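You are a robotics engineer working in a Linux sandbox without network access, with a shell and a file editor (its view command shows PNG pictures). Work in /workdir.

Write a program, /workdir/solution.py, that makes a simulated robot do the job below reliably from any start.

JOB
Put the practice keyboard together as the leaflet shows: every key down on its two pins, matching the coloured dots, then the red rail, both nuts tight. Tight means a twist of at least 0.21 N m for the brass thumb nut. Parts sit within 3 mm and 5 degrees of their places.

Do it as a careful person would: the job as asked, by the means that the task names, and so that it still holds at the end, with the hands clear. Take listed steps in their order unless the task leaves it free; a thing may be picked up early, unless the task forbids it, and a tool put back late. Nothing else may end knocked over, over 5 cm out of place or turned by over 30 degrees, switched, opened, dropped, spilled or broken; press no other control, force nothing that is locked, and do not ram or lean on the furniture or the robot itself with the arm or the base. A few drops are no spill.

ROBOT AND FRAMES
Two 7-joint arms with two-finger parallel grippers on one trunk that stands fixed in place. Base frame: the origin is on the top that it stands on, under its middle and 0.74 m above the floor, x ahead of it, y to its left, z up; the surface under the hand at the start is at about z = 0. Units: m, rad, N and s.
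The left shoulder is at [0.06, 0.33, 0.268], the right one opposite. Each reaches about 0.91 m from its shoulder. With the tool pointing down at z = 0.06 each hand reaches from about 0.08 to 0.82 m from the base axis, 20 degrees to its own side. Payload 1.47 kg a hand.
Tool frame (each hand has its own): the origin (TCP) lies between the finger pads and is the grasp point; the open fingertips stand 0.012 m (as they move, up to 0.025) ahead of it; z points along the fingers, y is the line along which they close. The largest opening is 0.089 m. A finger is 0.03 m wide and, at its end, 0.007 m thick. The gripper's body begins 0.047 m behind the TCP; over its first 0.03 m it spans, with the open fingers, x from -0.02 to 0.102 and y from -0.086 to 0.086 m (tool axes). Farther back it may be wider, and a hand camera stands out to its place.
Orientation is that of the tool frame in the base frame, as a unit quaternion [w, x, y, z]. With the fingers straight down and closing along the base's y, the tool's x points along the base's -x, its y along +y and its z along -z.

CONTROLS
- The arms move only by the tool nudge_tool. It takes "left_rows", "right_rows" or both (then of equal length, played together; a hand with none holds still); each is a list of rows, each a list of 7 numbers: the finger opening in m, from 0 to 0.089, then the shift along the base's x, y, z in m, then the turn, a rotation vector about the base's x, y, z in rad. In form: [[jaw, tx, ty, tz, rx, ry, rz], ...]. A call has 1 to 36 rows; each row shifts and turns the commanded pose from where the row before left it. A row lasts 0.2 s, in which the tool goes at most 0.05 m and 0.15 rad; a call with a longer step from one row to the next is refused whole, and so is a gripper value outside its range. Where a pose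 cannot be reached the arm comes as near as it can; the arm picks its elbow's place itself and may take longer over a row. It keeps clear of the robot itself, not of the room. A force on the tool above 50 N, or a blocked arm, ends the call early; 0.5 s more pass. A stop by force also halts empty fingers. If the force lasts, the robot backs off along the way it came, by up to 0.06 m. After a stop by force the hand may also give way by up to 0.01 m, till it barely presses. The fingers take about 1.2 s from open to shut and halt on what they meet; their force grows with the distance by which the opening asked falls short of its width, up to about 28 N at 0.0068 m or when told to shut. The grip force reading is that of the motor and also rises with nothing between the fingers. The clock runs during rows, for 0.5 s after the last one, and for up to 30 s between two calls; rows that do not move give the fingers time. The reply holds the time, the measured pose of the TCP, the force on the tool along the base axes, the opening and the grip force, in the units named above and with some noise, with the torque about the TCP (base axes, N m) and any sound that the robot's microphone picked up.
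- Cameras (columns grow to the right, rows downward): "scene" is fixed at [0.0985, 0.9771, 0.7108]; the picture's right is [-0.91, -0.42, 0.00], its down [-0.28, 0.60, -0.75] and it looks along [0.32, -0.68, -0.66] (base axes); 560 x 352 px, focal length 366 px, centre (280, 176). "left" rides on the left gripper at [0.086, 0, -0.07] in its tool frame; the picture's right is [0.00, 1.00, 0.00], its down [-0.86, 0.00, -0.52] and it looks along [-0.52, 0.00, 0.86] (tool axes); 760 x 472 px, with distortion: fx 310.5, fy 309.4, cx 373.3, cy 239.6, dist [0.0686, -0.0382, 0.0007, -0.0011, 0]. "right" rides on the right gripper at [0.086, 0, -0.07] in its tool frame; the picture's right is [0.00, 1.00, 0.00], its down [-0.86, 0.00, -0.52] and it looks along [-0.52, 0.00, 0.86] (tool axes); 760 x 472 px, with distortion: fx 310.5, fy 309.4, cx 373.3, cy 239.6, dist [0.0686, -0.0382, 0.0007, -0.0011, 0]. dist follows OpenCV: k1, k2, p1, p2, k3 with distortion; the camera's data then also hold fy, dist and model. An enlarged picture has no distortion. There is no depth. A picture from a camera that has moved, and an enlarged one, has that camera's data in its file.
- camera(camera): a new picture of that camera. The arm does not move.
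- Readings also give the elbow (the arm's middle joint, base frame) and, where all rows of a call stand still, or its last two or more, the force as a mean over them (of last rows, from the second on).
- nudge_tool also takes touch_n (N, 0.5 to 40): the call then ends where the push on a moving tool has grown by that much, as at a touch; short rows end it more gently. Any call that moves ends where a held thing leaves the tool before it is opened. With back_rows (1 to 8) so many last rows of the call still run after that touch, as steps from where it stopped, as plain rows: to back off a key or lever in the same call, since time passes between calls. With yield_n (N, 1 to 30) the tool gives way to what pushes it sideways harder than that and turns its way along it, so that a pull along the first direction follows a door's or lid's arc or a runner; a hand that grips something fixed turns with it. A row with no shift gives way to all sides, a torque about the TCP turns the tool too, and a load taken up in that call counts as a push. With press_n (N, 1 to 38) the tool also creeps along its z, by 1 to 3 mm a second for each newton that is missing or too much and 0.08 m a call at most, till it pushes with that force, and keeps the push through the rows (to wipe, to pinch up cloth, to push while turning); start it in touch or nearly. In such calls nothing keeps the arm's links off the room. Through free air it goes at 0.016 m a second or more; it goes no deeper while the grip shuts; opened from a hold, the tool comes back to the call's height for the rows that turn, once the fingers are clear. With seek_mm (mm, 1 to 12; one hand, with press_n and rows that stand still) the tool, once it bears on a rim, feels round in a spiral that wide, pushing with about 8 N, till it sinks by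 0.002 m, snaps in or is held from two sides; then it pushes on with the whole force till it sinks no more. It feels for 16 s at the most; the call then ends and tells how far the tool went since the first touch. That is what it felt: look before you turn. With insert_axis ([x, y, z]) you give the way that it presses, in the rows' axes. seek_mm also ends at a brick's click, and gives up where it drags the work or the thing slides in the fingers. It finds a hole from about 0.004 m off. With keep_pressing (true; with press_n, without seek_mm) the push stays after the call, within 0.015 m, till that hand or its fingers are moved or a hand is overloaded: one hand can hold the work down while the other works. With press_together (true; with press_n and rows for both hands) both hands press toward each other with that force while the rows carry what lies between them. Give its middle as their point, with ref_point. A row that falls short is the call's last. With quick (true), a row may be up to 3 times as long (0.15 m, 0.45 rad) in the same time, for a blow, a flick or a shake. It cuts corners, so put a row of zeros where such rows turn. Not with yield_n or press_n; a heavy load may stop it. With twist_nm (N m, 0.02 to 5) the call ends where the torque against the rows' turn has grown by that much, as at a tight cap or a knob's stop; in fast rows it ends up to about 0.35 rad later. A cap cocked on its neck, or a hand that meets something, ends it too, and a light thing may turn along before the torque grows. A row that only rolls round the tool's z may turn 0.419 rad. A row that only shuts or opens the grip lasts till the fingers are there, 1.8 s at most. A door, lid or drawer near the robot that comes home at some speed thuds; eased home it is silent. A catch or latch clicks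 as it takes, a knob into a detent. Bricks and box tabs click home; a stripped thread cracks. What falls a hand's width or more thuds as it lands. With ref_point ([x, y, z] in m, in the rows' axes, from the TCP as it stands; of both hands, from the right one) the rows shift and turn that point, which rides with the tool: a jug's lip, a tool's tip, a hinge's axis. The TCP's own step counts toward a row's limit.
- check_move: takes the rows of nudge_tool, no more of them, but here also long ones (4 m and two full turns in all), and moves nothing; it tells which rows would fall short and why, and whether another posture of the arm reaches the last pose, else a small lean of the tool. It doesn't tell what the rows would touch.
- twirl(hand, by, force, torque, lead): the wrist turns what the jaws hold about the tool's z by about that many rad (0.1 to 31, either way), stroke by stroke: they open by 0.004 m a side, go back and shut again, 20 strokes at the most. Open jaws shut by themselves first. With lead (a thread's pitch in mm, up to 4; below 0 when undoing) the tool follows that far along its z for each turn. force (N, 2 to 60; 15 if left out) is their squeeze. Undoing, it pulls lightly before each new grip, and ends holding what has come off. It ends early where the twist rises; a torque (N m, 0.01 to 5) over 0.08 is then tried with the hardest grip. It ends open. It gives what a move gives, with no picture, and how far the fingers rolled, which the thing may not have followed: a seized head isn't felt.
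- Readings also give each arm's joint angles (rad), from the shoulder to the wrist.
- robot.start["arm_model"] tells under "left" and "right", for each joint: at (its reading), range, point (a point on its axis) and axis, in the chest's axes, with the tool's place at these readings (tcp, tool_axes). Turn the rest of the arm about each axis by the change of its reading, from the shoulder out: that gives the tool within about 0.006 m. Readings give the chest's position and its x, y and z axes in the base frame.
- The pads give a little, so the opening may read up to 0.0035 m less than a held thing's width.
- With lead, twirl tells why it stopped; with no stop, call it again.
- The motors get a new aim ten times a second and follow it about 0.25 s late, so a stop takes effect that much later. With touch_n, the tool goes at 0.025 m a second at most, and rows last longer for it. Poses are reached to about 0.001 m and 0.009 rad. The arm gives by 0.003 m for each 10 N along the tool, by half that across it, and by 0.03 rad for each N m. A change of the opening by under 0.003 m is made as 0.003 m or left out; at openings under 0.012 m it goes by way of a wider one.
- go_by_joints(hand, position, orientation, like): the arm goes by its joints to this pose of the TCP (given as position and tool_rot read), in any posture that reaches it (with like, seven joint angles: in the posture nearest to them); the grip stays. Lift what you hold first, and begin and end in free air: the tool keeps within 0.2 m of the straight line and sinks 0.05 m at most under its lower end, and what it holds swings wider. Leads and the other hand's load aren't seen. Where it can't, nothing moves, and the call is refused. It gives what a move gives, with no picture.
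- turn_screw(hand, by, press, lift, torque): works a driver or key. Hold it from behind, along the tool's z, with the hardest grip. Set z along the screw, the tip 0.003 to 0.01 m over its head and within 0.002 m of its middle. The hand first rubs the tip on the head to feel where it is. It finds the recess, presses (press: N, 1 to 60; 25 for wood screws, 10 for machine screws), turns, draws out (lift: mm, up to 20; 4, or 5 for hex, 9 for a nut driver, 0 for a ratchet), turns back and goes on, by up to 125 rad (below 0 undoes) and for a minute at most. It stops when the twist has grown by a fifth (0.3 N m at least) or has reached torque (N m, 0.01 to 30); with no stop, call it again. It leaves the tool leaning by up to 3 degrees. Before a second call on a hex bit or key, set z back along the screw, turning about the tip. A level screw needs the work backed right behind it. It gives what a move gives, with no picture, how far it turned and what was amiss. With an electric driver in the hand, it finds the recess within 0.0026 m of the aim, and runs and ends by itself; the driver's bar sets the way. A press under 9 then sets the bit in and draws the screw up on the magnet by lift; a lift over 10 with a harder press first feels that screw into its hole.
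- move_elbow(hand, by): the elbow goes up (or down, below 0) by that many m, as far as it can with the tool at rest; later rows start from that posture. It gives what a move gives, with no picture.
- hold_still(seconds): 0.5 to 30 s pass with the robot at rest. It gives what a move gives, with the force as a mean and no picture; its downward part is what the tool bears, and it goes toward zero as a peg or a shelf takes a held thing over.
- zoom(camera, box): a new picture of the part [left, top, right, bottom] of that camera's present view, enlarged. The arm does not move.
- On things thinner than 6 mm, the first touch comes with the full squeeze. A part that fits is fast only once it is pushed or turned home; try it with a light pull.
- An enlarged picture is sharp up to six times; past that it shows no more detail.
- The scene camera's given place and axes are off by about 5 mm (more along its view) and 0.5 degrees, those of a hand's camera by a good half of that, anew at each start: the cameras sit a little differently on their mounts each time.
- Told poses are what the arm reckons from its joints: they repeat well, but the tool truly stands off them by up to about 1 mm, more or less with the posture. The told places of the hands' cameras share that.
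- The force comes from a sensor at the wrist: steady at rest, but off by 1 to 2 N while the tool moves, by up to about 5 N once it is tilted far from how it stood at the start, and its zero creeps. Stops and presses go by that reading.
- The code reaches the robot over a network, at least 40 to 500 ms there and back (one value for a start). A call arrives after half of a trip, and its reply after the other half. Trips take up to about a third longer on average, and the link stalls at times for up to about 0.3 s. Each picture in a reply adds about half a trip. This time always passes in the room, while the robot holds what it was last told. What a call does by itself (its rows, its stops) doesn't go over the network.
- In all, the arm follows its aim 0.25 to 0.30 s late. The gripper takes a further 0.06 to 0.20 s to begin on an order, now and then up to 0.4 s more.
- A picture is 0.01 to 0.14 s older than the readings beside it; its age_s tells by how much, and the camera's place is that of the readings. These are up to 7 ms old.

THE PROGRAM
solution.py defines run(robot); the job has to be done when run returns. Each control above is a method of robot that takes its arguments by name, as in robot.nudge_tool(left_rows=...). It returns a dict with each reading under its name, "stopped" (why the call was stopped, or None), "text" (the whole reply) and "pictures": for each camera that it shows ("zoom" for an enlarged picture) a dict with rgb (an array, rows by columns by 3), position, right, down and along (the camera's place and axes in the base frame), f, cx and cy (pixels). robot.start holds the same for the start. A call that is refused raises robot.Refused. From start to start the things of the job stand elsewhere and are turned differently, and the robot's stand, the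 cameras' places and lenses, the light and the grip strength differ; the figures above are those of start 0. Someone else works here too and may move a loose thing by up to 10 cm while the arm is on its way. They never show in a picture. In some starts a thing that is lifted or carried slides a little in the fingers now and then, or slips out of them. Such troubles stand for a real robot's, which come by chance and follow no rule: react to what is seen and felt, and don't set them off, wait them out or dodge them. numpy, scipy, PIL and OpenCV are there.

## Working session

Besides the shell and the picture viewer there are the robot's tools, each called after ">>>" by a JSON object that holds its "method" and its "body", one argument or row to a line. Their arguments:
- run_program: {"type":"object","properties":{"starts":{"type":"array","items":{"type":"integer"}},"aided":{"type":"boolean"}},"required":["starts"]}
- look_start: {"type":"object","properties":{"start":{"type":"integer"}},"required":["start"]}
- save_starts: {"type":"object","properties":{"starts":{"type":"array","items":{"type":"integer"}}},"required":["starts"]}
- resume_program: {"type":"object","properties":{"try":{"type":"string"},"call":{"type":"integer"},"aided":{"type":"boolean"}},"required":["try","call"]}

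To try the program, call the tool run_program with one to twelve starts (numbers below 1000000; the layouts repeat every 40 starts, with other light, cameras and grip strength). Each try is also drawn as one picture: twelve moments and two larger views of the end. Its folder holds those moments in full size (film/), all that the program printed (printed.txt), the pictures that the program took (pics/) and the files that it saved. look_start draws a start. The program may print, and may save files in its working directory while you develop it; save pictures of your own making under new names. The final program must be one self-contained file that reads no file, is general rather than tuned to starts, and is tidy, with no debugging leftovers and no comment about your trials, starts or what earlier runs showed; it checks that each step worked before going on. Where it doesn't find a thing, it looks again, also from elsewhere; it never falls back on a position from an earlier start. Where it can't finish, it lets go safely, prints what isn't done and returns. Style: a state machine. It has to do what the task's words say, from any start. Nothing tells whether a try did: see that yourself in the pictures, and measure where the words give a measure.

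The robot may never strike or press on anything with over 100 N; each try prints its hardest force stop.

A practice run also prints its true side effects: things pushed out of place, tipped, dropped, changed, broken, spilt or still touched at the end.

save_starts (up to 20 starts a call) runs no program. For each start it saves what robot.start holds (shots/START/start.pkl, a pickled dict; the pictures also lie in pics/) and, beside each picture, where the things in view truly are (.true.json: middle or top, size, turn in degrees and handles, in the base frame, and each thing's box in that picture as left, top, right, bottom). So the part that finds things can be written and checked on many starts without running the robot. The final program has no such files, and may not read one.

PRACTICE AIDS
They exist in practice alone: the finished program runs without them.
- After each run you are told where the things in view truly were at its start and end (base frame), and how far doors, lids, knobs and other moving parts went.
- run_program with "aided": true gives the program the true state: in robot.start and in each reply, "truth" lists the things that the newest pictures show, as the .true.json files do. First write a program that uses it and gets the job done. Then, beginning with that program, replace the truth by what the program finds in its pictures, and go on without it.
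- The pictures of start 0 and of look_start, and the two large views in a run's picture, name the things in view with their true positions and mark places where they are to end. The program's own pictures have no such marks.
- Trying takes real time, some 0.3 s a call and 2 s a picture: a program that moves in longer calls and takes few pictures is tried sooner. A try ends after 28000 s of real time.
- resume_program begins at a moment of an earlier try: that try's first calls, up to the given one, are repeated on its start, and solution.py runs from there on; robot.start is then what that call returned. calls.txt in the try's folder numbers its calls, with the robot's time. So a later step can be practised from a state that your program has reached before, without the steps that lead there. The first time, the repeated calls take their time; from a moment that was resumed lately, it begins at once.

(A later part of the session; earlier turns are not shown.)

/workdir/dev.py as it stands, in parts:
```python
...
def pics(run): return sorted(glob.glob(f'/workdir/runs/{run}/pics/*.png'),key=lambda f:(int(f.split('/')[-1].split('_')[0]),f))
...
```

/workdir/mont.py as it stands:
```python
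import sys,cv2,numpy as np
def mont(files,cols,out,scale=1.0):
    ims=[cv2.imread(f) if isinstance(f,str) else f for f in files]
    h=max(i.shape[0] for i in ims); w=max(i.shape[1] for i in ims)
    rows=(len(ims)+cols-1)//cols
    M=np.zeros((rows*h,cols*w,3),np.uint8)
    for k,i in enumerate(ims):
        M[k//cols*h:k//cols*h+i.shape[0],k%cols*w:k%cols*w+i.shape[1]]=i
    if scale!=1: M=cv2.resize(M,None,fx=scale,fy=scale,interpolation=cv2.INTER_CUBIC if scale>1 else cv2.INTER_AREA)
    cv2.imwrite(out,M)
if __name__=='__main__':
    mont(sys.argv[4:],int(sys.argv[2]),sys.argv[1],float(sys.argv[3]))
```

>>> {"method": "run_program", "body": {
  "starts": [1,2,3,4,5,9,11,17,19,26,29,36],
  "aided": true
}}

```text
start 1: the program ran to its end; ended at 1419 s after 701 calls; force stops 0; side effects: none; picture: runs/030_start1/film.png
truly, at the start (base frame, m): key frame middle [0.402, 0.09, 0.042], turned -90.0 degrees; white c key middle [0.128, -0.058, 0.011], turned -175.0 degrees; white d key middle [0.375, 0.329, 0.011], turned -90.0 degrees; white e key middle [0.365, -0.065, 0.011], turned -87.0 degrees; white f key middle [0.32, -0.328, 0.011], turned -110.0 degrees; white g key middle [0.304, 0.242, 0.011], turned -94.0 degrees; white a key middle [0.459, -0.188, 0.011], turned 96.0 degrees; white b key middle [0.331, 0.537, 0.011], turned -104.0 degrees; white top c key middle [0.39, 0.415, 0.011], turned -90.0 degrees; black key middle [0.416, 0.287, 0.017], turned -90.0 degrees; black key middle [0.393, 0.37, 0.017], turned -94.0 degrees; black key middle [0.398, 0.461, 0.017], turned -88.0 degrees; black key middle [0.481, -0.126, 0.017], turned -89.0 degrees; black key middle [0.408, -0.243, 0.017], turned -91.0 degrees; key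 stop rail middle [0.18, 0.083, 0.007], turned -90.0 degrees; brass thumb nut middle [0.057, 0.177, 0.008], turned 43.0 degrees
truly, at the end (base frame, m): key frame middle [0.402, 0.09, 0.042], turned -90.0 degrees; white c key middle [0.409, 0.172, 0.042], turned -90.0 degrees; white d key middle [0.409, 0.148, 0.042], turned -90.0 degrees; white e key middle [0.409, 0.125, 0.042], turned -90.0 degrees; white f key middle [0.409, 0.102, 0.042], turned -90.0 degrees; white g key middle [0.407, 0.078, 0.042], turned -90.0 degrees; white a key middle [0.409, 0.055, 0.042], turned -90.0 degrees; white b key middle [0.409, 0.031, 0.042], turned -90.0 degrees; white top c key middle [0.408, 0.008, 0.042], turned -90.0 degrees; black key middle [0.434, 0.163, 0.048], turned -90.0 degrees; black key middle [0.433, 0.135, 0.048], turned -90.0 degrees; black key middle [0.434, 0.093, 0.048], turned -90.0 degrees; black key middle [0.434, 0.066, 0.048], turned -90.0 degrees; black key middle [0.434, 0.039, 0.048], turned -90.0 degrees; key stop rail middle [0.483, 0.09, 0.064], turned -90.0 degrees; brass thumb nut middle [0.482, -0.014, 0.079], turned -124.0 degrees
fitted 16 {'orie': 1, 'cali': 1, 'surv': 1, 'choo': 21, 'loca': 20, 'gras': 20, 'shif': 3, 'carr': 21, 'lowe': 21, 'rele': 16, 'insp': 16, 'tigh': 2, 'fini': 1} grip 28.7 real 3068 cpu 78

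start 2: the program ran to its end; ended at 1736 s after 705 calls; force stops 0; side effects: none; picture: runs/030_start2/film.png
truly, at the start (base frame, m): key frame middle [0.488, -0.014, 0.042], turned 87.0 degrees; white c key middle [0.346, -0.305, 0.011], turned -90.0 degrees; white d key middle [0.366, 0.228, 0.011], turned -88.0 degrees; white e key middle [0.37, -0.171, 0.011], turned -89.0 degrees; white f key middle [0.55, -0.397, 0.011], turned 84.0 degrees; white g key middle [0.386, 0.14, 0.011], turned -87.0 degrees; white a key middle [0.372, -0.245, 0.011], turned -90.0 degrees; white b key middle [0.197, 0.443, 0.011], turned -96.0 degrees; white top c key middle [0.39, 0.315, 0.011], turned -90.0 degrees; black key middle [0.416, 0.187, 0.017], turned -90.0 degrees; black key middle [0.283, 0.272, 0.017], turned 91.0 degrees; black key middle [0.355, 0.366, 0.017], turned -99.0 degrees; black key middle [0.415, -0.207, 0.017], turned -90.0 degrees; black key middle [0.415, -0.341, 0.017], turned -90.0 degrees; key stop rail middle [0.116, 0.059, 0.007], turned 73.0 degrees; brass thumb nut middle [0.295, -0.112, 0.008], turned -121.0 degrees
truly, at the end (base frame, m): key frame middle [0.488, -0.014, 0.042], turned 87.0 degrees; white c key middle [0.478, -0.096, 0.042], turned 87.0 degrees; white d key middle [0.48, -0.072, 0.042], turned 87.0 degrees; white e key middle [0.481, -0.049, 0.042], turned 87.0 degrees; white f key middle [0.481, -0.026, 0.042], turned 87.0 degrees; white g key middle [0.483, -0.002, 0.042], turned 87.0 degrees; white a key middle [0.485, 0.021, 0.042], turned 87.0 degrees; white b key middle [0.486, 0.045, 0.042], turned 87.0 degrees; white top c key middle [0.486, 0.068, 0.042], turned 87.0 degrees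; black key middle [0.457, -0.016, 0.048], turned 87.0 degrees; black key middle [0.459, 0.038, 0.048], turned 87.0 degrees; black key middle [0.457, 0.011, 0.048], turned 87.0 degrees; black key middle [0.453, -0.085, 0.048], turned 87.0 degrees; black key middle [0.454, -0.057, 0.048], turned 87.0 degrees; key stop rail middle [0.408, -0.011, 0.064], turned -93.0 degrees; brass thumb nut middle [0.403, -0.114, 0.079], turned -88.0 degrees
fitted 16 {'orie': 1, 'cali': 1, 'surv': 1, 'choo': 25, 'loca': 18, 'gras': 20, 'carr': 21, 'lowe': 18, 'rele': 16, 'insp': 16, 'reco': 2, 'hunt': 4, 'shif': 2, 'tigh': 2, 'fini': 1} grip 28.7 real 3364 cpu 119

start 3: the program ran to its end; ended at 1460 s after 698 calls; force stops 0; side effects: none; picture: runs/030_start3/film.png
truly, at the start (base frame, m): key frame middle [0.36, 0.033, 0.042], turned -88.0 degrees; white c key middle [0.444, -0.266, 0.011], turned -93.0 degrees; white d key middle [0.318, 0.28, 0.011], turned -93.0 degrees; white e key middle [0.34, -0.114, 0.011], turned -90.0 degrees; white f key middle [0.334, -0.315, 0.011], turned -91.0 degrees; white g key middle [0.312, 0.2, 0.011], turned -91.0 degrees; white a key middle [0.385, -0.216, 0.011], turned -90.0 degrees; white b key middle [0.334, 0.444, 0.011], turned -90.0 degrees; white top c key middle [0.324, 0.367, 0.011], turned -93.0 degrees; black key middle [0.366, 0.237, 0.017], turned -90.0 degrees; black key middle [0.366, 0.323, 0.017], turned -90.0 degrees; black key middle [0.366, 0.408, 0.017], turned -90.0 degrees; black key middle [0.433, -0.151, 0.017], turned 88.0 degrees; black key middle [0.309, -0.39, 0.017], turned -98.0 degrees; key stop rail middle [0.159, -0.008, 0.007], turned -92.0 degrees; brass thumb nut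 middle [0.059, 0.223, 0.008], turned -127.0 degrees
truly, at the end (base frame, m): key frame middle [0.36, 0.034, 0.042], turned -87.0 degrees; white c key middle [0.362, 0.117, 0.042], turned -87.0 degrees; white d key middle [0.363, 0.093, 0.042], turned -88.0 degrees; white e key middle [0.365, 0.069, 0.042], turned -88.0 degrees; white f key middle [0.366, 0.046, 0.042], turned -88.0 degrees; white g key middle [0.366, 0.022, 0.042], turned -88.0 degrees; white a key middle [0.368, -0.001, 0.042], turned -88.0 degrees; white b key middle [0.369, -0.024, 0.042], turned -88.0 degrees; white top c key middle [0.37, -0.047, 0.042], turned -87.0 degrees; black key middle [0.388, 0.108, 0.048], turned -88.0 degrees; black key middle [0.389, 0.08, 0.048], turned -87.0 degrees; black key middle [0.391, 0.039, 0.048], turned -88.0 degrees; black key middle [0.394, -0.015, 0.048], turned -87.0 degrees; black key middle [0.393, 0.012, 0.048], turned -87.0 degrees; key stop rail middle [0.44, 0.038, 0.064], turned 93.0 degrees; brass thumb nut middle [0.445, -0.066, 0.079], turned -89.0 degrees
fitted 16 {'orie': 1, 'cali': 1, 'surv': 1, 'choo': 26, 'loca': 23, 'gras': 22, 'carr': 19, 'lowe': 17, 'rele': 16, 'insp': 16, 'reco': 4, 'hunt': 2, 'shif': 3, 'tigh': 4, 'fini': 1} grip 28.6 real 3061 cpu 92

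start 4: the program ran to its end; ended at 1329 s after 668 calls; force stops 0; side effects: none; picture: runs/030_start4/film.png
truly, at the start (base frame, m): key frame middle [0.429, 0.104, 0.042], turned -90.0 degrees; white c key middle [0.308, -0.219, 0.011], turned -95.0 degrees; white d key middle [0.356, 0.367, 0.011], turned -89.0 degrees; white e key middle [0.427, -0.057, 0.011], turned -84.0 degrees; white f key middle [0.513, -0.317, 0.011], turned -90.0 degrees; white g key middle [0.39, 0.244, 0.011], turned -90.0 degrees; white a key middle [0.404, -0.157, 0.011], turned -92.0 degrees; white b key middle [0.39, 0.501, 0.011], turned -90.0 degrees; white top c key middle [0.172, 0.356, 0.011], turned -174.0 degrees; black key middle [0.411, 0.312, 0.017], turned -89.0 degrees; black key middle [0.364, 0.545, 0.017], turned 90.0 degrees; black key middle [0.404, 0.434, 0.017], turned -90.0 degrees; black key middle [0.415, -0.107, 0.017], turned -90.0 degrees; black key middle [0.132, -0.041, 0.017], turned -162.0 degrees; key stop rail middle [0.22, 0.088, 0.007], turned -90.0 degrees; brass thumb nut middle [0.168, 0.123, 0.008], turned 81.0 degrees
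truly, at the end (base frame, m): key frame middle [0.429, 0.105, 0.042], turned -90.0 degrees; white c key middle [0.434, 0.187, 0.042], turned -90.0 degrees; white d key middle [0.434, 0.163, 0.042], turned -90.0 degrees; white e key middle [0.434, 0.14, 0.042], turned -90.0 degrees; white f key middle [0.435, 0.117, 0.042], turned -90.0 degrees; white g key middle [0.435, 0.093, 0.042], turned -90.0 degrees; white a key middle [0.434, 0.07, 0.042], turned -90.0 degrees; white b key middle [0.434, 0.046, 0.042], turned -90.0 degrees; white top c key middle [0.435, 0.023, 0.042], turned -90.0 degrees; black key middle [0.459, 0.178, 0.048], turned -90.0 degrees; black key middle [0.459, 0.108, 0.048], turned -90.0 degrees; black key middle [0.46, 0.15, 0.048], turned -90.0 degrees; black key middle [0.459, 0.081, 0.048], turned -90.0 degrees; black key middle [0.461, 0.055, 0.048], turned -90.0 degrees; key stop rail middle [0.509, 0.105, 0.064], turned -90.0 degrees; brass thumb nut middle [0.508, 0.209, 0.079], turned 121.0 degrees
fitted 16 {'orie': 1, 'cali': 1, 'surv': 1, 'choo': 21, 'loca': 20, 'gras': 19, 'carr': 17, 'lowe': 17, 'rele': 16, 'insp': 16, 'shif': 2, 'tigh': 4, 'reco': 2, 'fini': 1} grip 28.7 real 3003 cpu 68

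start 5: the program ran to its end; ended at 1346 s after 644 calls; force stops 0; side effects: none; picture: runs/030_start5/film.png
truly, at the start (base frame, m): key frame middle [0.453, -0.1, 0.042], turned 92.0 degrees; white c key middle [0.382, -0.547, 0.011], turned -83.0 degrees; white d key middle [0.371, 0.135, 0.011], turned -89.0 degrees; white e key middle [0.35, -0.252, 0.011], turned -92.0 degrees; white f key middle [0.433, -0.48, 0.011], turned -90.0 degrees; white g key middle [0.39, 0.044, 0.011], turned -90.0 degrees; white a key middle [0.331, -0.382, 0.011], turned -87.0 degrees; white b key middle [0.337, 0.329, 0.011], turned -104.0 degrees; white top c key middle [0.379, 0.215, 0.011], turned -94.0 degrees; black key middle [0.384, 0.095, 0.017], turned -88.0 degrees; black key middle [0.416, 0.173, 0.017], turned -90.0 degrees; black key middle [0.416, 0.258, 0.017], turned -90.0 degrees; black key middle [0.348, -0.323, 0.017], turned -96.0 degrees; black key middle [0.413, -0.428, 0.017], turned -86.0 degrees; key stop rail middle [0.154, -0.1, 0.007], turned 177.0 degrees; brass thumb nut middle [0.119, 0.183, 0.008], turned -161.0 degrees
truly, at the end (base frame, m): key frame middle [0.453, -0.1, 0.042], turned 92.0 degrees; white c key middle [0.45, -0.182, 0.042], turned 92.0 degrees; white d key middle [0.45, -0.159, 0.042], turned 92.0 degrees; white e key middle [0.448, -0.136, 0.042], turned 92.0 degrees; white f key middle [0.448, -0.112, 0.042], turned 92.0 degrees; white g key middle [0.447, -0.089, 0.042], turned 92.0 degrees; white a key middle [0.446, -0.065, 0.042], turned 92.0 degrees; white b key middle [0.446, -0.042, 0.042], turned 92.0 degrees; white top c key middle [0.445, -0.018, 0.042], turned 92.0 degrees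; black key middle [0.423, -0.104, 0.048], turned 92.0 degrees; black key middle [0.42, -0.078, 0.048], turned 92.0 degrees; black key middle [0.419, -0.051, 0.048], turned 92.0 degrees; black key middle [0.424, -0.174, 0.048], turned 92.0 degrees; black key middle [0.424, -0.145, 0.048], turned 92.0 degrees; key stop rail middle [0.154, -0.1, 0.007], turned 177.0 degrees; brass thumb nut middle [0.119, 0.183, 0.008], turned -161.0 degrees
Not done: red rail
Not done: thumb nut 1
Not done: thumb nut 2
fitted 13 {'orie': 1, 'cali': 1, 'surv': 1, 'choo': 43, 'loca': 28, 'gras': 14, 'carr': 14, 'lowe': 13, 'rele': 13, 'insp': 15, 'shif': 1, 'hunt': 14, 'fini': 1} grip 28.5 real 2037 cpu 123

start 9: the program ran to its end; ended at 1365 s after 653 calls; force stops 0; side effects: none; picture: runs/030_start9/film.png
truly, at the start (base frame, m): key frame middle [0.401, 0.084, 0.042], turned -89.0 degrees; white c key middle [0.408, -0.196, 0.011], turned -90.0 degrees; white d key middle [0.331, 0.352, 0.011], turned 90.0 degrees; white e key middle [0.366, -0.068, 0.011], turned -90.0 degrees; white f key middle [0.441, -0.285, 0.011], turned -91.0 degrees; white g key middle [0.363, 0.233, 0.011], turned -88.0 degrees; white a key middle [0.352, -0.347, 0.011], turned -83.0 degrees; white b key middle [0.331, 0.501, 0.011], turned -94.0 degrees; white top c key middle [0.384, 0.402, 0.011], turned -93.0 degrees; black key middle [0.384, 0.29, 0.017], turned -92.0 degrees; black key middle [0.34, 0.597, 0.017], turned -76.0 degrees; black key middle [0.363, 0.451, 0.017], turned -86.0 degrees; black key middle [0.448, -0.107, 0.017], turned -89.0 degrees; black key middle [0.416, -0.243, 0.017], turned -91.0 degrees; key stop rail middle [0.155, 0.084,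 0.007], turned 73.0 degrees; brass thumb nut middle [0.161, 0.255, 0.008], turned -166.0 degrees
truly, at the end (base frame, m): key frame middle [0.401, 0.084, 0.042], turned -89.0 degrees; white c key middle [0.405, 0.167, 0.042], turned -89.0 degrees; white d key middle [0.405, 0.143, 0.042], turned -89.0 degrees; white e key middle [0.405, 0.119, 0.042], turned -89.0 degrees; white f key middle [0.407, 0.096, 0.042], turned -88.0 degrees; white g key middle [0.407, 0.073, 0.042], turned -89.0 degrees; white a key middle [0.408, 0.049, 0.042], turned -89.0 degrees; white b key middle [0.407, 0.026, 0.042], turned -88.0 degrees; white top c key middle [0.409, 0.002, 0.042], turned -88.0 degrees; black key middle [0.43, 0.158, 0.048], turned -89.0 degrees; black key middle [0.431, 0.088, 0.048], turned -88.0 degrees; black key middle [0.43, 0.13, 0.048], turned -88.0 degrees; black key middle [0.433, 0.061, 0.048], turned -89.0 degrees; black key middle [0.408, -0.04, 0.018], turned -86.0 degrees; key stop rail middle [0.155, 0.084, 0.007], turned 73.0 degrees; brass thumb nut middle [0.161, 0.255, 0.008], turned -166.0 degrees
Not done: black key 5
Not done: red rail
Not done: thumb nut 1
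Not done: thumb nut 2
fitted 12 {'orie': 1, 'cali': 1, 'surv': 1, 'choo': 43, 'loca': 14, 'gras': 27, 'carr': 14, 'reco': 2, 'hunt': 15, 'lowe': 12, 'rele': 12, 'insp': 12, 'fini': 1} grip 28.7 real 2033 cpu 158

start 11: the program ran to its end; ended at 683 s after 358 calls; force stops 0; side effects: none; picture: runs/030_start11/film.png
truly, at the start (base frame, m): key frame middle [0.454, 0.047, 0.042], turned 87.0 degrees; white c key middle [0.34, -0.248, 0.011], turned -90.0 degrees; white d key middle [0.287, 0.278, 0.011], turned -89.0 degrees; white e key middle [0.403, -0.112, 0.011], turned -94.0 degrees; white f key middle [0.449, -0.406, 0.011], turned 70.0 degrees; white g key middle [0.34, 0.194, 0.011], turned -90.0 degrees; white a key middle [0.352, -0.199, 0.011], turned -92.0 degrees; white b key middle [0.197, 0.431, 0.011], turned -94.0 degrees; white top c key middle [0.34, 0.365, 0.011], turned -90.0 degrees; black key middle [0.358, 0.241, 0.017], turned -91.0 degrees; black key middle [0.279, 0.33, 0.017], turned -91.0 degrees; black key middle [0.36, 0.53, 0.017], turned -65.0 degrees; black key middle [0.365, -0.157, 0.017], turned -90.0 degrees; black key middle [0.259, -0.327, 0.017], turned 89.0 degrees; key stop rail middle [0.142, -0.05, 0.007], turned -99.0 degrees; brass thumb nut middle [0.078, 0.087, 0.008], turned 40.0 degrees
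truly, at the end (base frame, m): key frame middle [0.454, 0.047, 0.042], turned 87.0 degrees; white c key middle [0.443, -0.034, 0.042], turned 87.0 degrees; white d key middle [0.445, -0.011, 0.042], turned 87.0 degrees; white e key middle [0.447, 0.013, 0.042], turned 87.0 degrees; white f key middle [0.448, 0.036, 0.042], turned 87.0 degrees; white g key middle [0.45, 0.059, 0.042], turned 87.0 degrees; white a key middle [0.451, 0.083, 0.042], turned 87.0 degrees; white b key middle [0.451, 0.107, 0.042], turned 87.0 degrees; white top c key middle [0.453, 0.129, 0.042], turned 87.0 degrees; black key middle [0.358, 0.241, 0.017], turned -91.0 degrees; black key middle [0.279, 0.33, 0.017], turned -91.0 degrees; black key middle [0.36, 0.53, 0.017], turned -65.0 degrees; black key middle [0.365, -0.157, 0.017], turned -90.0 degrees; black key middle [0.259, -0.327, 0.017], turned 89.0 degrees; key stop rail middle [0.142, -0.05, 0.007], turned -99.0 degrees; brass thumb nut middle [0.078, 0.087, 0.008], turned 40.0 degrees
Not done: white key top C
Not done: black key 1
Not done: black key 2
Not done: black key 3
Not done: black key 4
Not done: black key 5
Not done: red rail
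Not done: thumb nut 1
Not done: thumb nut 2
fitted 7 {'orie': 1, 'cali': 1, 'surv': 1, 'choo': 11, 'loca': 11, 'gras': 10, 'carr': 17, 'lowe': 8, 'rele': 8, 'insp': 21, 'shif': 1, 'fini': 1} grip 28.7 real 1159 cpu 52

start 17: the program ran to its end; ended at 1729 s after 747 calls; force stops 0; side effects: none; picture: runs/030_start17/film.png
truly, at the start (base frame, m): key frame middle [0.421, -0.203, 0.042], turned -91.0 degrees; white c key middle [0.39, -0.498, 0.011], turned -90.0 degrees; white d key middle [0.104, 0.047, 0.011], turned 174.0 degrees; white e key middle [0.438, -0.377, 0.011], turned -92.0 degrees; white f key middle [0.449, -0.574, 0.011], turned -76.0 degrees; white g key middle [0.39, -0.056, 0.011], turned -90.0 degrees; white a key middle [0.481, -0.433, 0.011], turned 84.0 degrees; white b key middle [0.288, 0.19, 0.011], turned -88.0 degrees; white top c key middle [0.374, 0.118, 0.011], turned -85.0 degrees; black key middle [0.343, 0.028, 0.017], turned -84.0 degrees; black key middle [0.416, 0.073, 0.017], turned -90.0 degrees; black key middle [0.298, 0.262, 0.017], turned 85.0 degrees; black key middle [0.21, -0.528, 0.017], turned -174.0 degrees; black key middle [0.385, -0.699, 0.017], turned -89.0 degrees; key stop rail middle [0.224, -0.218, 0.007], turned -83.0 degrees; brass thumb nut middle [0.16, -0.285, 0.008], turned -37.0 degrees
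truly, at the end (base frame, m): key frame middle [0.42, -0.204, 0.042], turned -92.0 degrees; white c key middle [0.428, -0.122, 0.042], turned -92.0 degrees; white d key middle [0.427, -0.145, 0.042], turned -92.0 degrees; white e key middle [0.427, -0.169, 0.042], turned -92.0 degrees; white f key middle [0.426, -0.192, 0.042], turned -92.0 degrees; white g key middle [0.426, -0.216, 0.042], turned -92.0 degrees; white a key middle [0.425, -0.239, 0.042], turned -92.0 degrees; white b key middle [0.424, -0.263, 0.042], turned -91.0 degrees; white top c key middle [0.424, -0.286, 0.042], turned -92.0 degrees; black key middle [0.452, -0.16, 0.048], turned -92.0 degrees; black key middle [0.451, -0.202, 0.048], turned -92.0 degrees; black key middle [0.45, -0.228, 0.048], turned -92.0 degrees; black key middle [0.453, -0.132, 0.048], turned -92.0 degrees; black key middle [0.449, -0.255, 0.048], turned -92.0 degrees; key stop rail middle [0.5, -0.205, 0.064], turned -92.0 degrees; brass thumb nut middle [0.503, -0.102, 0.079], turned -173.0 degrees
fitted 16 {'orie': 1, 'cali': 1, 'surv': 1, 'choo': 24, 'loca': 23, 'gras': 22, 'carr': 21, 'lowe': 21, 'rele': 16, 'insp': 16, 'shif': 5, 'tigh': 2, 'fini': 1} grip 28.8 real 3589 cpu 87

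start 19: the program ran to its end; ended at 1467 s after 700 calls; force stops 0; side effects: none; picture: runs/030_start19/film.png
truly, at the start (base frame, m): key frame middle [0.402, -0.11, 0.042], turned -90.0 degrees; white c key middle [0.412, -0.394, 0.011], turned -90.0 degrees; white d key middle [0.39, 0.13, 0.011], turned -90.0 degrees; white e key middle [0.398, -0.27, 0.011], turned -89.0 degrees; white f key middle [0.39, -0.484, 0.011], turned -90.0 degrees; white g key middle [0.317, 0.05, 0.011], turned 93.0 degrees; white a key middle [0.414, -0.348, 0.011], turned -91.0 degrees; white b key middle [0.358, 0.411, 0.011], turned 75.0 degrees; white top c key middle [0.39, 0.215, 0.011], turned -90.0 degrees; black key middle [0.414, 0.092, 0.017], turned -91.0 degrees; black key middle [0.416, 0.173, 0.017], turned -90.0 degrees; black key middle [0.249, 0.287, 0.017], turned 106.0 degrees; black key middle [0.416, -0.307, 0.017], turned -90.0 degrees; black key middle [0.421, -0.429, 0.017], turned -89.0 degrees; key stop rail middle [0.134, -0.188, 0.007], turned 138.0 degrees; brass thumb nut middle [0.203, 0.0, 0.008], turned -8.0 degrees
truly, at the end (base frame, m): key frame middle [0.402, -0.11, 0.042], turned -90.0 degrees; white c key middle [0.408, -0.028, 0.042], turned -90.0 degrees; white d key middle [0.407, -0.051, 0.042], turned -90.0 degrees; white e key middle [0.408, -0.075, 0.042], turned -90.0 degrees; white f key middle [0.407, -0.098, 0.042], turned -90.0 degrees; white g key middle [0.408, -0.122, 0.042], turned -90.0 degrees; white a key middle [0.408, -0.145, 0.042], turned -90.0 degrees; white b key middle [0.408, -0.168, 0.042], turned -90.0 degrees; white top c key middle [0.407, -0.192, 0.042], turned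 -90.0 degrees; black key middle [0.433, -0.107, 0.048], turned -90.0 degrees; black key middle [0.434, -0.133, 0.048], turned -90.0 degrees; black key middle [0.433, -0.16, 0.048], turned -90.0 degrees; black key middle [0.433, -0.037, 0.048], turned -90.0 degrees; black key middle [0.434, -0.065, 0.048], turned -90.0 degrees; key stop rail middle [0.482, -0.109, 0.064], turned 90.0 degrees; brass thumb nut middle [0.482, -0.006, 0.079], turned -37.0 degrees
fitted 16 {'orie': 1, 'cali': 1, 'surv': 1, 'choo': 23, 'loca': 21, 'gras': 20, 'carr': 22, 'lowe': 21, 'rele': 16, 'insp': 16, 'reco': 1, 'hunt': 1, 'shif': 2, 'tigh': 2, 'fini': 1} grip 28.8 real 3123 cpu 95

start 26: the program ran to its end; ended at 1842 s after 809 calls; force stops 1, the hardest at 50 N; side effects: none; picture: runs/030_start26/film.png
truly, at the start (base frame, m): key frame middle [0.373, 0.042, 0.042], turned -95.0 degrees; white c key middle [0.408, -0.249, 0.011], turned -87.0 degrees; white d key middle [0.34, 0.28, 0.011], turned -90.0 degrees; white e key middle [0.338, -0.121, 0.011], turned -89.0 degrees; white f key middle [0.332, -0.409, 0.011], turned -78.0 degrees; white g key middle [0.34, 0.194, 0.011], turned -90.0 degrees; white a key middle [0.353, -0.197, 0.011], turned -89.0 degrees; white b key middle [0.339, 0.456, 0.011], turned -97.0 degrees; white top c key middle [0.341, 0.392, 0.011], turned -90.0 degrees; black key middle [0.349, 0.23, 0.017], turned -89.0 degrees; black key middle [0.362, 0.357, 0.017], turned -89.0 degrees; black key middle [0.17, 0.284, 0.017], turned -176.0 degrees; black key middle [0.365, -0.157, 0.017], turned -90.0 degrees; black key middle [0.313, -0.32, 0.017], turned -78.0 degrees; key stop rail middle [0.13, -0.032, 0.007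], turned -109.0 degrees; brass thumb nut middle [0.048, 0.149, 0.008], turned -12.0 degrees
truly, at the end (base frame, m): key frame middle [0.373, 0.042, 0.042], turned -95.0 degrees; white c key middle [0.386, 0.124, 0.042], turned -95.0 degrees; white d key middle [0.384, 0.1, 0.042], turned -95.0 degrees; white e key middle [0.382, 0.077, 0.042], turned -95.0 degrees; white f key middle [0.38, 0.053, 0.042], turned -95.0 degrees; white g key middle [0.378, 0.03, 0.042], turned -95.0 degrees; white a key middle [0.376, 0.007, 0.042], turned -95.0 degrees; white b key middle [0.373, -0.017, 0.042], turned -95.0 degrees; white top c key middle [0.372, -0.04, 0.042], turned -95.0 degrees; black key middle [0.41, 0.112, 0.048], turned -95.0 degrees; black key middle [0.407, 0.084, 0.048], turned -95.0 degrees; black key middle [0.399, -0.01, 0.048], turned -95.0 degrees; black key middle [0.404, 0.043, 0.048], turned -95.0 degrees; black key middle [0.402, 0.016, 0.048], turned -95.0 degrees; key stop rail middle [0.453, 0.036, 0.064], turned -95.0 degrees; brass thumb nut middle [0.462, 0.139, 0.079], turned -101.0 degrees
fitted 16 {'orie': 1, 'cali': 1, 'surv': 1, 'choo': 29, 'loca': 20, 'gras': 23, 'carr': 21, 'lowe': 19, 'rele': 16, 'insp': 16, 'shif': 6, 'reco': 2, 'hunt': 5, 'tigh': 2, 'fini': 1} grip 29.0 real 3569 cpu 153

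start 29: the program ran to its end; ended at 1565 s after 741 calls; force stops 0; side effects: none; picture: runs/030_start29/film.png
truly, at the start (base frame, m): key frame middle [0.346, 0.235, 0.042], turned -91.0 degrees; white c key middle [0.518, -0.197, 0.011], turned 96.0 degrees; white d key middle [0.336, 0.479, 0.011], turned -91.0 degrees; white e key middle [0.326, 0.083, 0.011], turned -90.0 degrees; white f key middle [0.381, -0.128, 0.011], turned -90.0 degrees; white g key middle [0.048, 0.517, 0.011], turned -134.0 degrees; white a key middle [0.425, -0.029, 0.011], turned -99.0 degrees; white b key middle [0.319, 0.681, 0.011], turned -80.0 degrees; white top c key middle [0.34, 0.565, 0.011], turned -90.0 degrees; black key middle [0.367, 0.388, 0.017], turned -86.0 degrees; black key middle [0.366, 0.523, 0.017], turned -90.0 degrees; black key middle [0.313, 0.621, 0.017], turned -90.0 degrees; black key middle [0.337, 0.044, 0.017], turned -89.0 degrees; black key middle [0.347, -0.089, 0.017], turned 87.0 degrees; key stop rail middle [0.151, 0.265, 0.007], turned -88.0 degrees; brass thumb nut middle [0.101, 0.19, 0.008], turned 163.0 degrees
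truly, at the end (base frame, m): key frame middle [0.347, 0.235, 0.042], turned -91.0 degrees; white c key middle [0.354, 0.317, 0.042], turned -92.0 degrees; white d key middle [0.353, 0.293, 0.042], turned -91.0 degrees; white e key middle [0.353, 0.27, 0.042], turned -91.0 degrees; white f key middle [0.352, 0.246, 0.042], turned -91.0 degrees; white g key middle [0.351, 0.223, 0.042], turned -91.0 degrees; white a key middle [0.352, 0.2, 0.042], turned -91.0 degrees; white b key middle [0.351, 0.176, 0.042], turned -91.0 degrees; white top c key middle [0.35, 0.153, 0.042], turned -92.0 degrees; black key middle [0.379, 0.307, 0.048], turned -91.0 degrees; black key middle [0.379, 0.279, 0.048], turned -92.0 degrees; black key middle [0.378, 0.211, 0.048], turned -91.0 degrees; black key middle [0.377, 0.237, 0.048], turned -91.0 degrees; black key middle [0.376, 0.184, 0.048], turned -91.0 degrees; key stop rail middle [0.427, 0.234, 0.064], turned -91.0 degrees; brass thumb nut middle [0.424, 0.129, 0.079], turned 62.0 degrees
fitted 16 {'orie': 1, 'cali': 1, 'surv': 1, 'choo': 27, 'hunt': 3, 'loca': 23, 'gras': 22, 'carr': 17, 'reco': 1, 'lowe': 16, 'rele': 16, 'insp': 17, 'shif': 4, 'tigh': 2, 'fini': 1} grip 28.8 real 3403 cpu 107

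start 36: the program ran to its end; ended at 1773 s after 781 calls; force stops 0; side effects: none; picture: runs/030_start36/film.png
truly, at the start (base frame, m): key frame middle [0.412, 0.38, 0.042], turned -91.0 degrees; white c key middle [0.41, 0.106, 0.011], turned -90.0 degrees; white d key middle [0.39, 0.63, 0.011], turned -90.0 degrees; white e key middle [0.375, 0.237, 0.011], turned -90.0 degrees; white f key middle [0.525, -0.049, 0.011], turned 86.0 degrees; white g key middle [0.39, 0.544, 0.011], turned -90.0 degrees; white a key middle [0.395, 0.15, 0.011], turned -88.0 degrees; white b key middle [0.323, 0.858, 0.011], turned -81.0 degrees; white top c key middle [0.395, 0.673, 0.011], turned -91.0 degrees; black key middle [0.416, 0.587, 0.017], turned -90.0 degrees; black key middle [0.377, 0.791, 0.017], turned -93.0 degrees; black key middle [0.351, 0.737, 0.017], turned -86.0 degrees; black key middle [0.437, 0.197, 0.017], turned -87.0 degrees; black key middle [0.451, 0.026, 0.017], turned -86.0 degrees; key stop rail middle [0.092, 0.506, 0.007], turned -69.0 degrees; brass thumb nut middle [0.223, 0.585, 0.008], turned 174.0 degrees
truly, at the end (base frame, m): key frame middle [0.412, 0.38, 0.042], turned -91.0 degrees; white c key middle [0.42, 0.462, 0.042], turned -91.0 degrees; white d key middle [0.42, 0.439, 0.042], turned -91.0 degrees; white e key middle [0.419, 0.415, 0.042], turned -91.0 degrees; white f key middle [0.418, 0.392, 0.042], turned -91.0 degrees; white g key middle [0.418, 0.369, 0.042], turned -91.0 degrees; white a key middle [0.418, 0.345, 0.042], turned -92.0 degrees; white b key middle [0.417, 0.322, 0.042], turned -91.0 degrees; white top c key middle [0.416, 0.298, 0.042], turned -91.0 degrees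; black key middle [0.444, 0.424, 0.048], turned -91.0 degrees; black key middle [0.442, 0.329, 0.048], turned -91.0 degrees; black key middle [0.443, 0.356, 0.048], turned -92.0 degrees; black key middle [0.445, 0.452, 0.048], turned -91.0 degrees; black key middle [0.443, 0.383, 0.048], turned -91.0 degrees; key stop rail middle [0.492, 0.379, 0.064], turned -91.0 degrees; brass thumb nut middle [0.495, 0.482, 0.079], turned 122.0 degrees
fitted 16 {'orie': 1, 'cali': 1, 'surv': 1, 'choo': 27, 'hunt': 4, 'loca': 22, 'gras': 21, 'carr': 20, 'lowe': 18, 'rele': 16, 'insp': 16, 'reco': 3, 'tigh': 2, 'shif': 1, 'fini': 1} grip 28.8 real 3623 cpu 122
```

```bash
cd /workdir; cp -r src src_030
echo == 5; grep -n "red rail" runs/030_start5/log.txt | head -1; sed -n '/red rail/,$p' runs/030_start5/log.txt | head -24 | cut -c1-200; echo == 9; sed -n '/black key 5/,$p' runs/030_start9/log.txt | head -48 | cut -c1-200; echo == 11; sed -n '/^inspect.*top C/,$p' runs/030_start11/log.txt | head -24 | cut -c1-200
```

```text
== 5
345:locate call 382 t 762.3 red rail right elbow z 0.428 [ 0.7 -1.1 -0.8  2.  -0.8  2.  -2. ]
locate call 382 t 762.3 red rail right elbow z 0.428 [ 0.7 -1.1 -0.8  2.  -0.8  2.  -2. ]
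    p114 detect rail [238.8 -104.7 0.0 | 0 0 3087] 0.49 119 0.01
    p115 detect rail 
choose call 386 t 769.1 red rail right elbow z 0.487 [ 1.  -0.9  0.1  2.5 -0.   1.3  0.4]
hunt call 386 t 769.1 red rail right elbow z 0.487 [ 1.  -0.9  0.1  2.5 -0.   1.3  0.4]
    p119 anyhow rail [ 155. -101.    7.] [-3. -0. -1.] 0.71 1456
    missing {} astray []
choose call 396 t 788.2 red rail left elbow z 0.4639 [-0.3 -0.9  1.2  2.   0.6  1.5  1.5]
      ~ joints [ 0.4 -0.6 -0.1  2.2 -0.1  1.6  1.9]
    plan rail right cost 0.45 open 0.0290 w 0.0220 along 0.030 q 0 left 0 [ 185. -102.   30.] [177.   0.  -0.] 
locate call 402 t 806.4 red rail right elbow z 0.4 [ 0.8 -1.2 -0.8  1.9 -0.9  2.1 -1.9]
    p120 detect rail [265.4 -106.1 0.0 | 0 0 3088] 0.47 97 0.38
    p121 detect rail 
choose call 406 t 813.3 red rail right elbow z 0.489 [ 1.2 -0.9  0.   2.5 -0.1  1.3  0.5]
hunt call 406 t 813.3 red rail right elbow z 0.489 [ 1.2 -0.9  0.   2.5 -0.1  1.3  0.5]
    p125 anyhow rail [ 156. -102.   13.] [177.   0. -64.] 0.73 1336
    missing {} astray []
choose call 416 t 835.1 red rail left elbow z 0.5651 [ 1.4 -0.1 -0.   2.1 -0.2  1.2  1.8]
    plan rail right cost 0.45 open 0.0290 w 0.0220 along -0.030 q 0 left 0 [ 185. -102.   30.] [177.   0.  -0.] 
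locate call 420 t 847.5 red rail right elbow z 0.3698 [ 1.  -1.4 -0.7  1.9 -1.   2.2 -1.8]
    p126 detect rail [265.3 -106.4 0.0 | 0 0 3088] 0.47 97 0.33
    p127 detect rail 
choose call 424 t 854.2 red rail right elbow z 0.488 [ 1.4 -0.9 -0.1  2.5 -0.3  1.3  0.6]
hunt call 424 t 854.2 red rail right elbow z 0.488 [ 1.4 -0.9 -0.1  2.5 -0.3  1.3  0.6]
== 9
locate call 350 t 620.2 black key 5 right elbow z 0.4311 [ 1.1  0.8 -0.5  1.   0.6  1.7 -2.5]
    p106 detect black [417.1 -242.6 0.0 | -0 -0 -20] 0.99 103 0.98 ; [389.0 -242.0 -0.0 | 0 -0 -21] 0.67 103 0.29
    plan black right cost 0.59 open 0.0188 w 0.0118 along 0.021 q 0 left 0 [ 438. -243.   37.] [-1. -0. -0.] 
grasp call 352 t 624.0 black key 5 right elbow z 0.5621 [ 1.1 -0.1 -0.9  2.2  0.   1.2 -2.9]
    p107 fit black [-0.8 -0.5 0.0 | -0 -0 -1] sh 0.99 e 1.00 n 90 col 0.98
    F [-0.3 -0.3 -0.2] [ 0.05 -0.09  0.01] w 0.0117 held [0.0 0.0 0.0 | 0 0 0]  CARRY
carry call 357 t 635.7 black key 5 right elbow z 0.5508 [ 1.   0.2 -0.8  2.5  0.2  0.5 -3.1]
      ! 359 nudge_tool stopped in row 8 (right hand): the held thing left the tool ['heard: thud'] [0.42 0.03 0.17]
recover call 359 t 639.6 black key 5 right elbow z 0.512 [ 1.1  0.5 -0.5  1.6  0.4  1.4 -2.7]
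choose call 362 t 643.2 black key 5 right elbow z 0.5159 [ 1.1  0.4 -0.5  1.6  0.4  1.5 -2.7]
hunt call 362 t 643.2 black key 5 right elbow z 0.5159 [ 1.1  0.4 -0.5  1.6  0.4  1.5 -2.7]
      ? tilted 108 black key [0.408, -0.04, 0.018] -86.0 30
    p111 anyhow black [406. -40.  19.] [  4.  -1. -29.] 0.66 968
    missing {} astray ['black']
choose call 373 t 664.2 black key 5 left elbow z 0.5649 [ 0.6 -0.1  0.1  2.  -0.2  1.3  2.1]
    plan black left cost 8.62 open 0.0178 w 0.0118 along 0.004 q 0 left 0 [411. -30.  36.] [  4.  -1. -29.] SHIFT
grasp call 374 t 664.2 black key 5 left elbow z 0.5649 [ 0.6 -0.1  0.1  2.  -0.2  1.3  2.1]
      ! 376 nudge_tool stopped in row 22 (left hand): the force on the tool changed by as much as was asked [] [ 0.41 -0.01  0.08]
    F [ 0.  -0.2 -0.7] [-0.03  0.    0.  ] w 0.0177 held   CHOOSE
choose call 378 t 688.4 black key 5 left elbow z 0.5119 [ 2.2 -0.6 -1.7  2.5 -0.5  0.3 -2.2]
hunt call 379 t 689.6 black key 5 left elbow z 0.514 [ 2.  -0.6 -1.4  2.5 -0.4  0.4 -2.2]
    p115 anyhow black [408. -41.  20.] [  3.   1. -21.] 0.71 1168
    missing {} astray ['black']
choose call 390 t 710.0 black key 5 right elbow z 0.5651 [ 0.8 -0.1 -0.1  2.  -0.2  1.2  1.8]
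    plan black left cost 8.50 open 0.0178 w 0.0118 along 0.004 q 0 left 0 [414. -33.  38.] [-177.   -1.   21.] SHIFT
grasp call 394 t 725.6 black key 5 left elbow z 0.4499 [ 0.6 -1.  -0.8  2.  -0.7  1.9 -2.1]
      ! 396 nudge_tool stopped in row 21 (left hand): the force on the tool changed by as much as was asked [] [ 0.41 -0.02  0.09]
      ! 397 nudge_tool stopped in row 2 (left hand): the force on the tool changed by as much as was asked [] [ 0.41 -0.02  0.09]
    F [ 0.1 -0.5 -0.7] [0.02 0.02 0.  ] w 0.0177 held   CHOOSE
choose call 399 t 741.3 black key 5 left elbow z 0.556 [0.6 0.1 0.1 2.4 0.6 0.5 0.3]
hunt call 400 t 742.3 black key 5 left elbow z 0.5621 [ 0.6 -0.   0.1  2.3  0.5  0.7  0.4]
    p119 anyhow black [405. -41.  18.] [  4.  -0. -27.] 0.67 1140
    missing {} astray ['black']
choose call 411 t 762.7 black key 5 right elbow z 0.563 [ 1.5 -0.1 -0.8  2.  -0.3  1.3  2. ]
    plan black left cost 8.59 open 0.0178 w 0.0118 along -0.007 q 0 left 0 [398. -32.  36.] [  4.  -0. -27.] SHIFT
grasp call 415 t 778.0 black key 5 left elbow z 0.5271 [ 0.  -0.6 -0.7  2.  -0.4  1.6 -2.4]
      ! 417 nudge_tool stopped in row 21 (left hand): the force on the tool changed by as much as was asked [] [ 0.4  -0.01  0.09]
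    F [ 0.3 -0.3 -0.9] [-0.03  0.04 -0.02] w 0.0177 held   CHOOSE
choose call 419 t 791.5 black key 5 left elbow z 0.56 [-0.7  0.   1.4  2.5  0.8  0.4 -3.1]
hunt call 420 t 792.8 black key 5 left elbow z 0.559 [-1.4  0.2  2.1  2.5  0.3  0.5 -2.7]
      ~ joints [ 0.5 -0.6 -0.1  2.2 -0.1  1.6 -2.2]
    p123 anyhow black [405. -41.  18.] [  4.  -0. -26.] 0.72 1195
    missing {} astray ['black']
choose call 433 t 818.1 black key 5 right elbow z 0.5481 [ 2.  -0.4 -1.2  2.  -0.5  1.4  2.5]
      ~ joints [ 0.4 -0.6 -0.1  2.2 -0.1  1.6  1.9]
    plan black left cost 8.58 open 0.0178 w 0.0118 along -0.007 q 0 left 0 [399. -32.  36.] [-176.    0.   26.] SHIFT
grasp call 439 t 836.5 black key 5 left elbow z 0.5241 [ 0.1 -0.7 -0.7  2.  -0.4  1.6 -2.4]
      ! 441 nudge_tool stopped in row 21 (left hand): the force on the tool changed by as much as was asked [] [ 0.4  -0.01  0.09]
== 11
inspect call 299 t 591.2 white key top C left elbow z 0.5639 [ 0.5 -0.1 -0.   2.4  0.   0.8  0.4]
    p99 search dots [-0.0 -0.6 -0.2 | 0 -0 -1] sh 0.56 e 0.88 n 104 col 0.00
    p100 detect dots 
    off [0.97 0.11 1.74] INSPECT
inspect call 304 t 598.8 white key top C left elbow z 0.5629 [ 0.8 -0.3  0.3  2.1 -0.3  1.2  1.2]
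    p101 search dots [0.0 -0.3 -0.2 | 0 -0 -0] sh 0.29 e 0.40 n 113 col 0.00
    p102 detect dots 
    off [0.97 0.11 1.74] INSPECT
inspect call 308 t 604.7 white key top C left elbow z 0.544 [ 0.8 -0.6  0.3  2.2 -0.3  1.3  1.4]
    p103 search dots [-0.3 -0.3 -0.0 | 0 -0 -1] sh 0.28 e 0.31 n 128 col 0.00
    p104 detect dots 
    off [0.97 0.11 1.74] INSPECT
inspect call 312 t 610.4 white key top C left elbow z 0.485 [ 0.8 -0.9 -0.   2.5 -0.2  1.2  0.4]
    p105 search dots [-0.1 -0.5 -0.1 | 0 -0 -1] sh 0.52 e 0.75 n 104 col 0.00
    p106 detect dots 
    off [0.97 0.11 1.74] INSPECT
inspect call 316 t 616.3 white key top C left elbow z 0.5631 [ 0.8 -0.3  0.3  2.1 -0.3  1.2  1.2]
    p107 search dots [-0.1 -0.2 -0.2 | 0 -0 -1] sh 0.40 e 0.45 n 117 col 0.00
    p108 detect dots 
    off [0.97 0.11 1.74] INSPECT
inspect call 320 t 622.0 white key top C left elbow z 0.5519 [ 0.8 -0.5  0.3  2.2 -0.3  1.3  1.4]
    p109 search dots [-0.4 -0.0 -0.1 | 0 -0 -0] sh 0.30 e 0.29 n 128 col 0.00
    p110 detect dots 
    off [0.97 0.11 1.74] INSPECT
```

```bash
cd /workdir && python3 -c "
from dev import *
from mont import mont
g=lambda r,k: cv2.imread(pics(r)[k])
mont([g('030_start5',114),g('030_start5',115),g('030_start9',108),g('030_start9',110),g('030_start11',99),g('030_start11',100)],2,'v/a.png')"
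```

```text
(no output)
```

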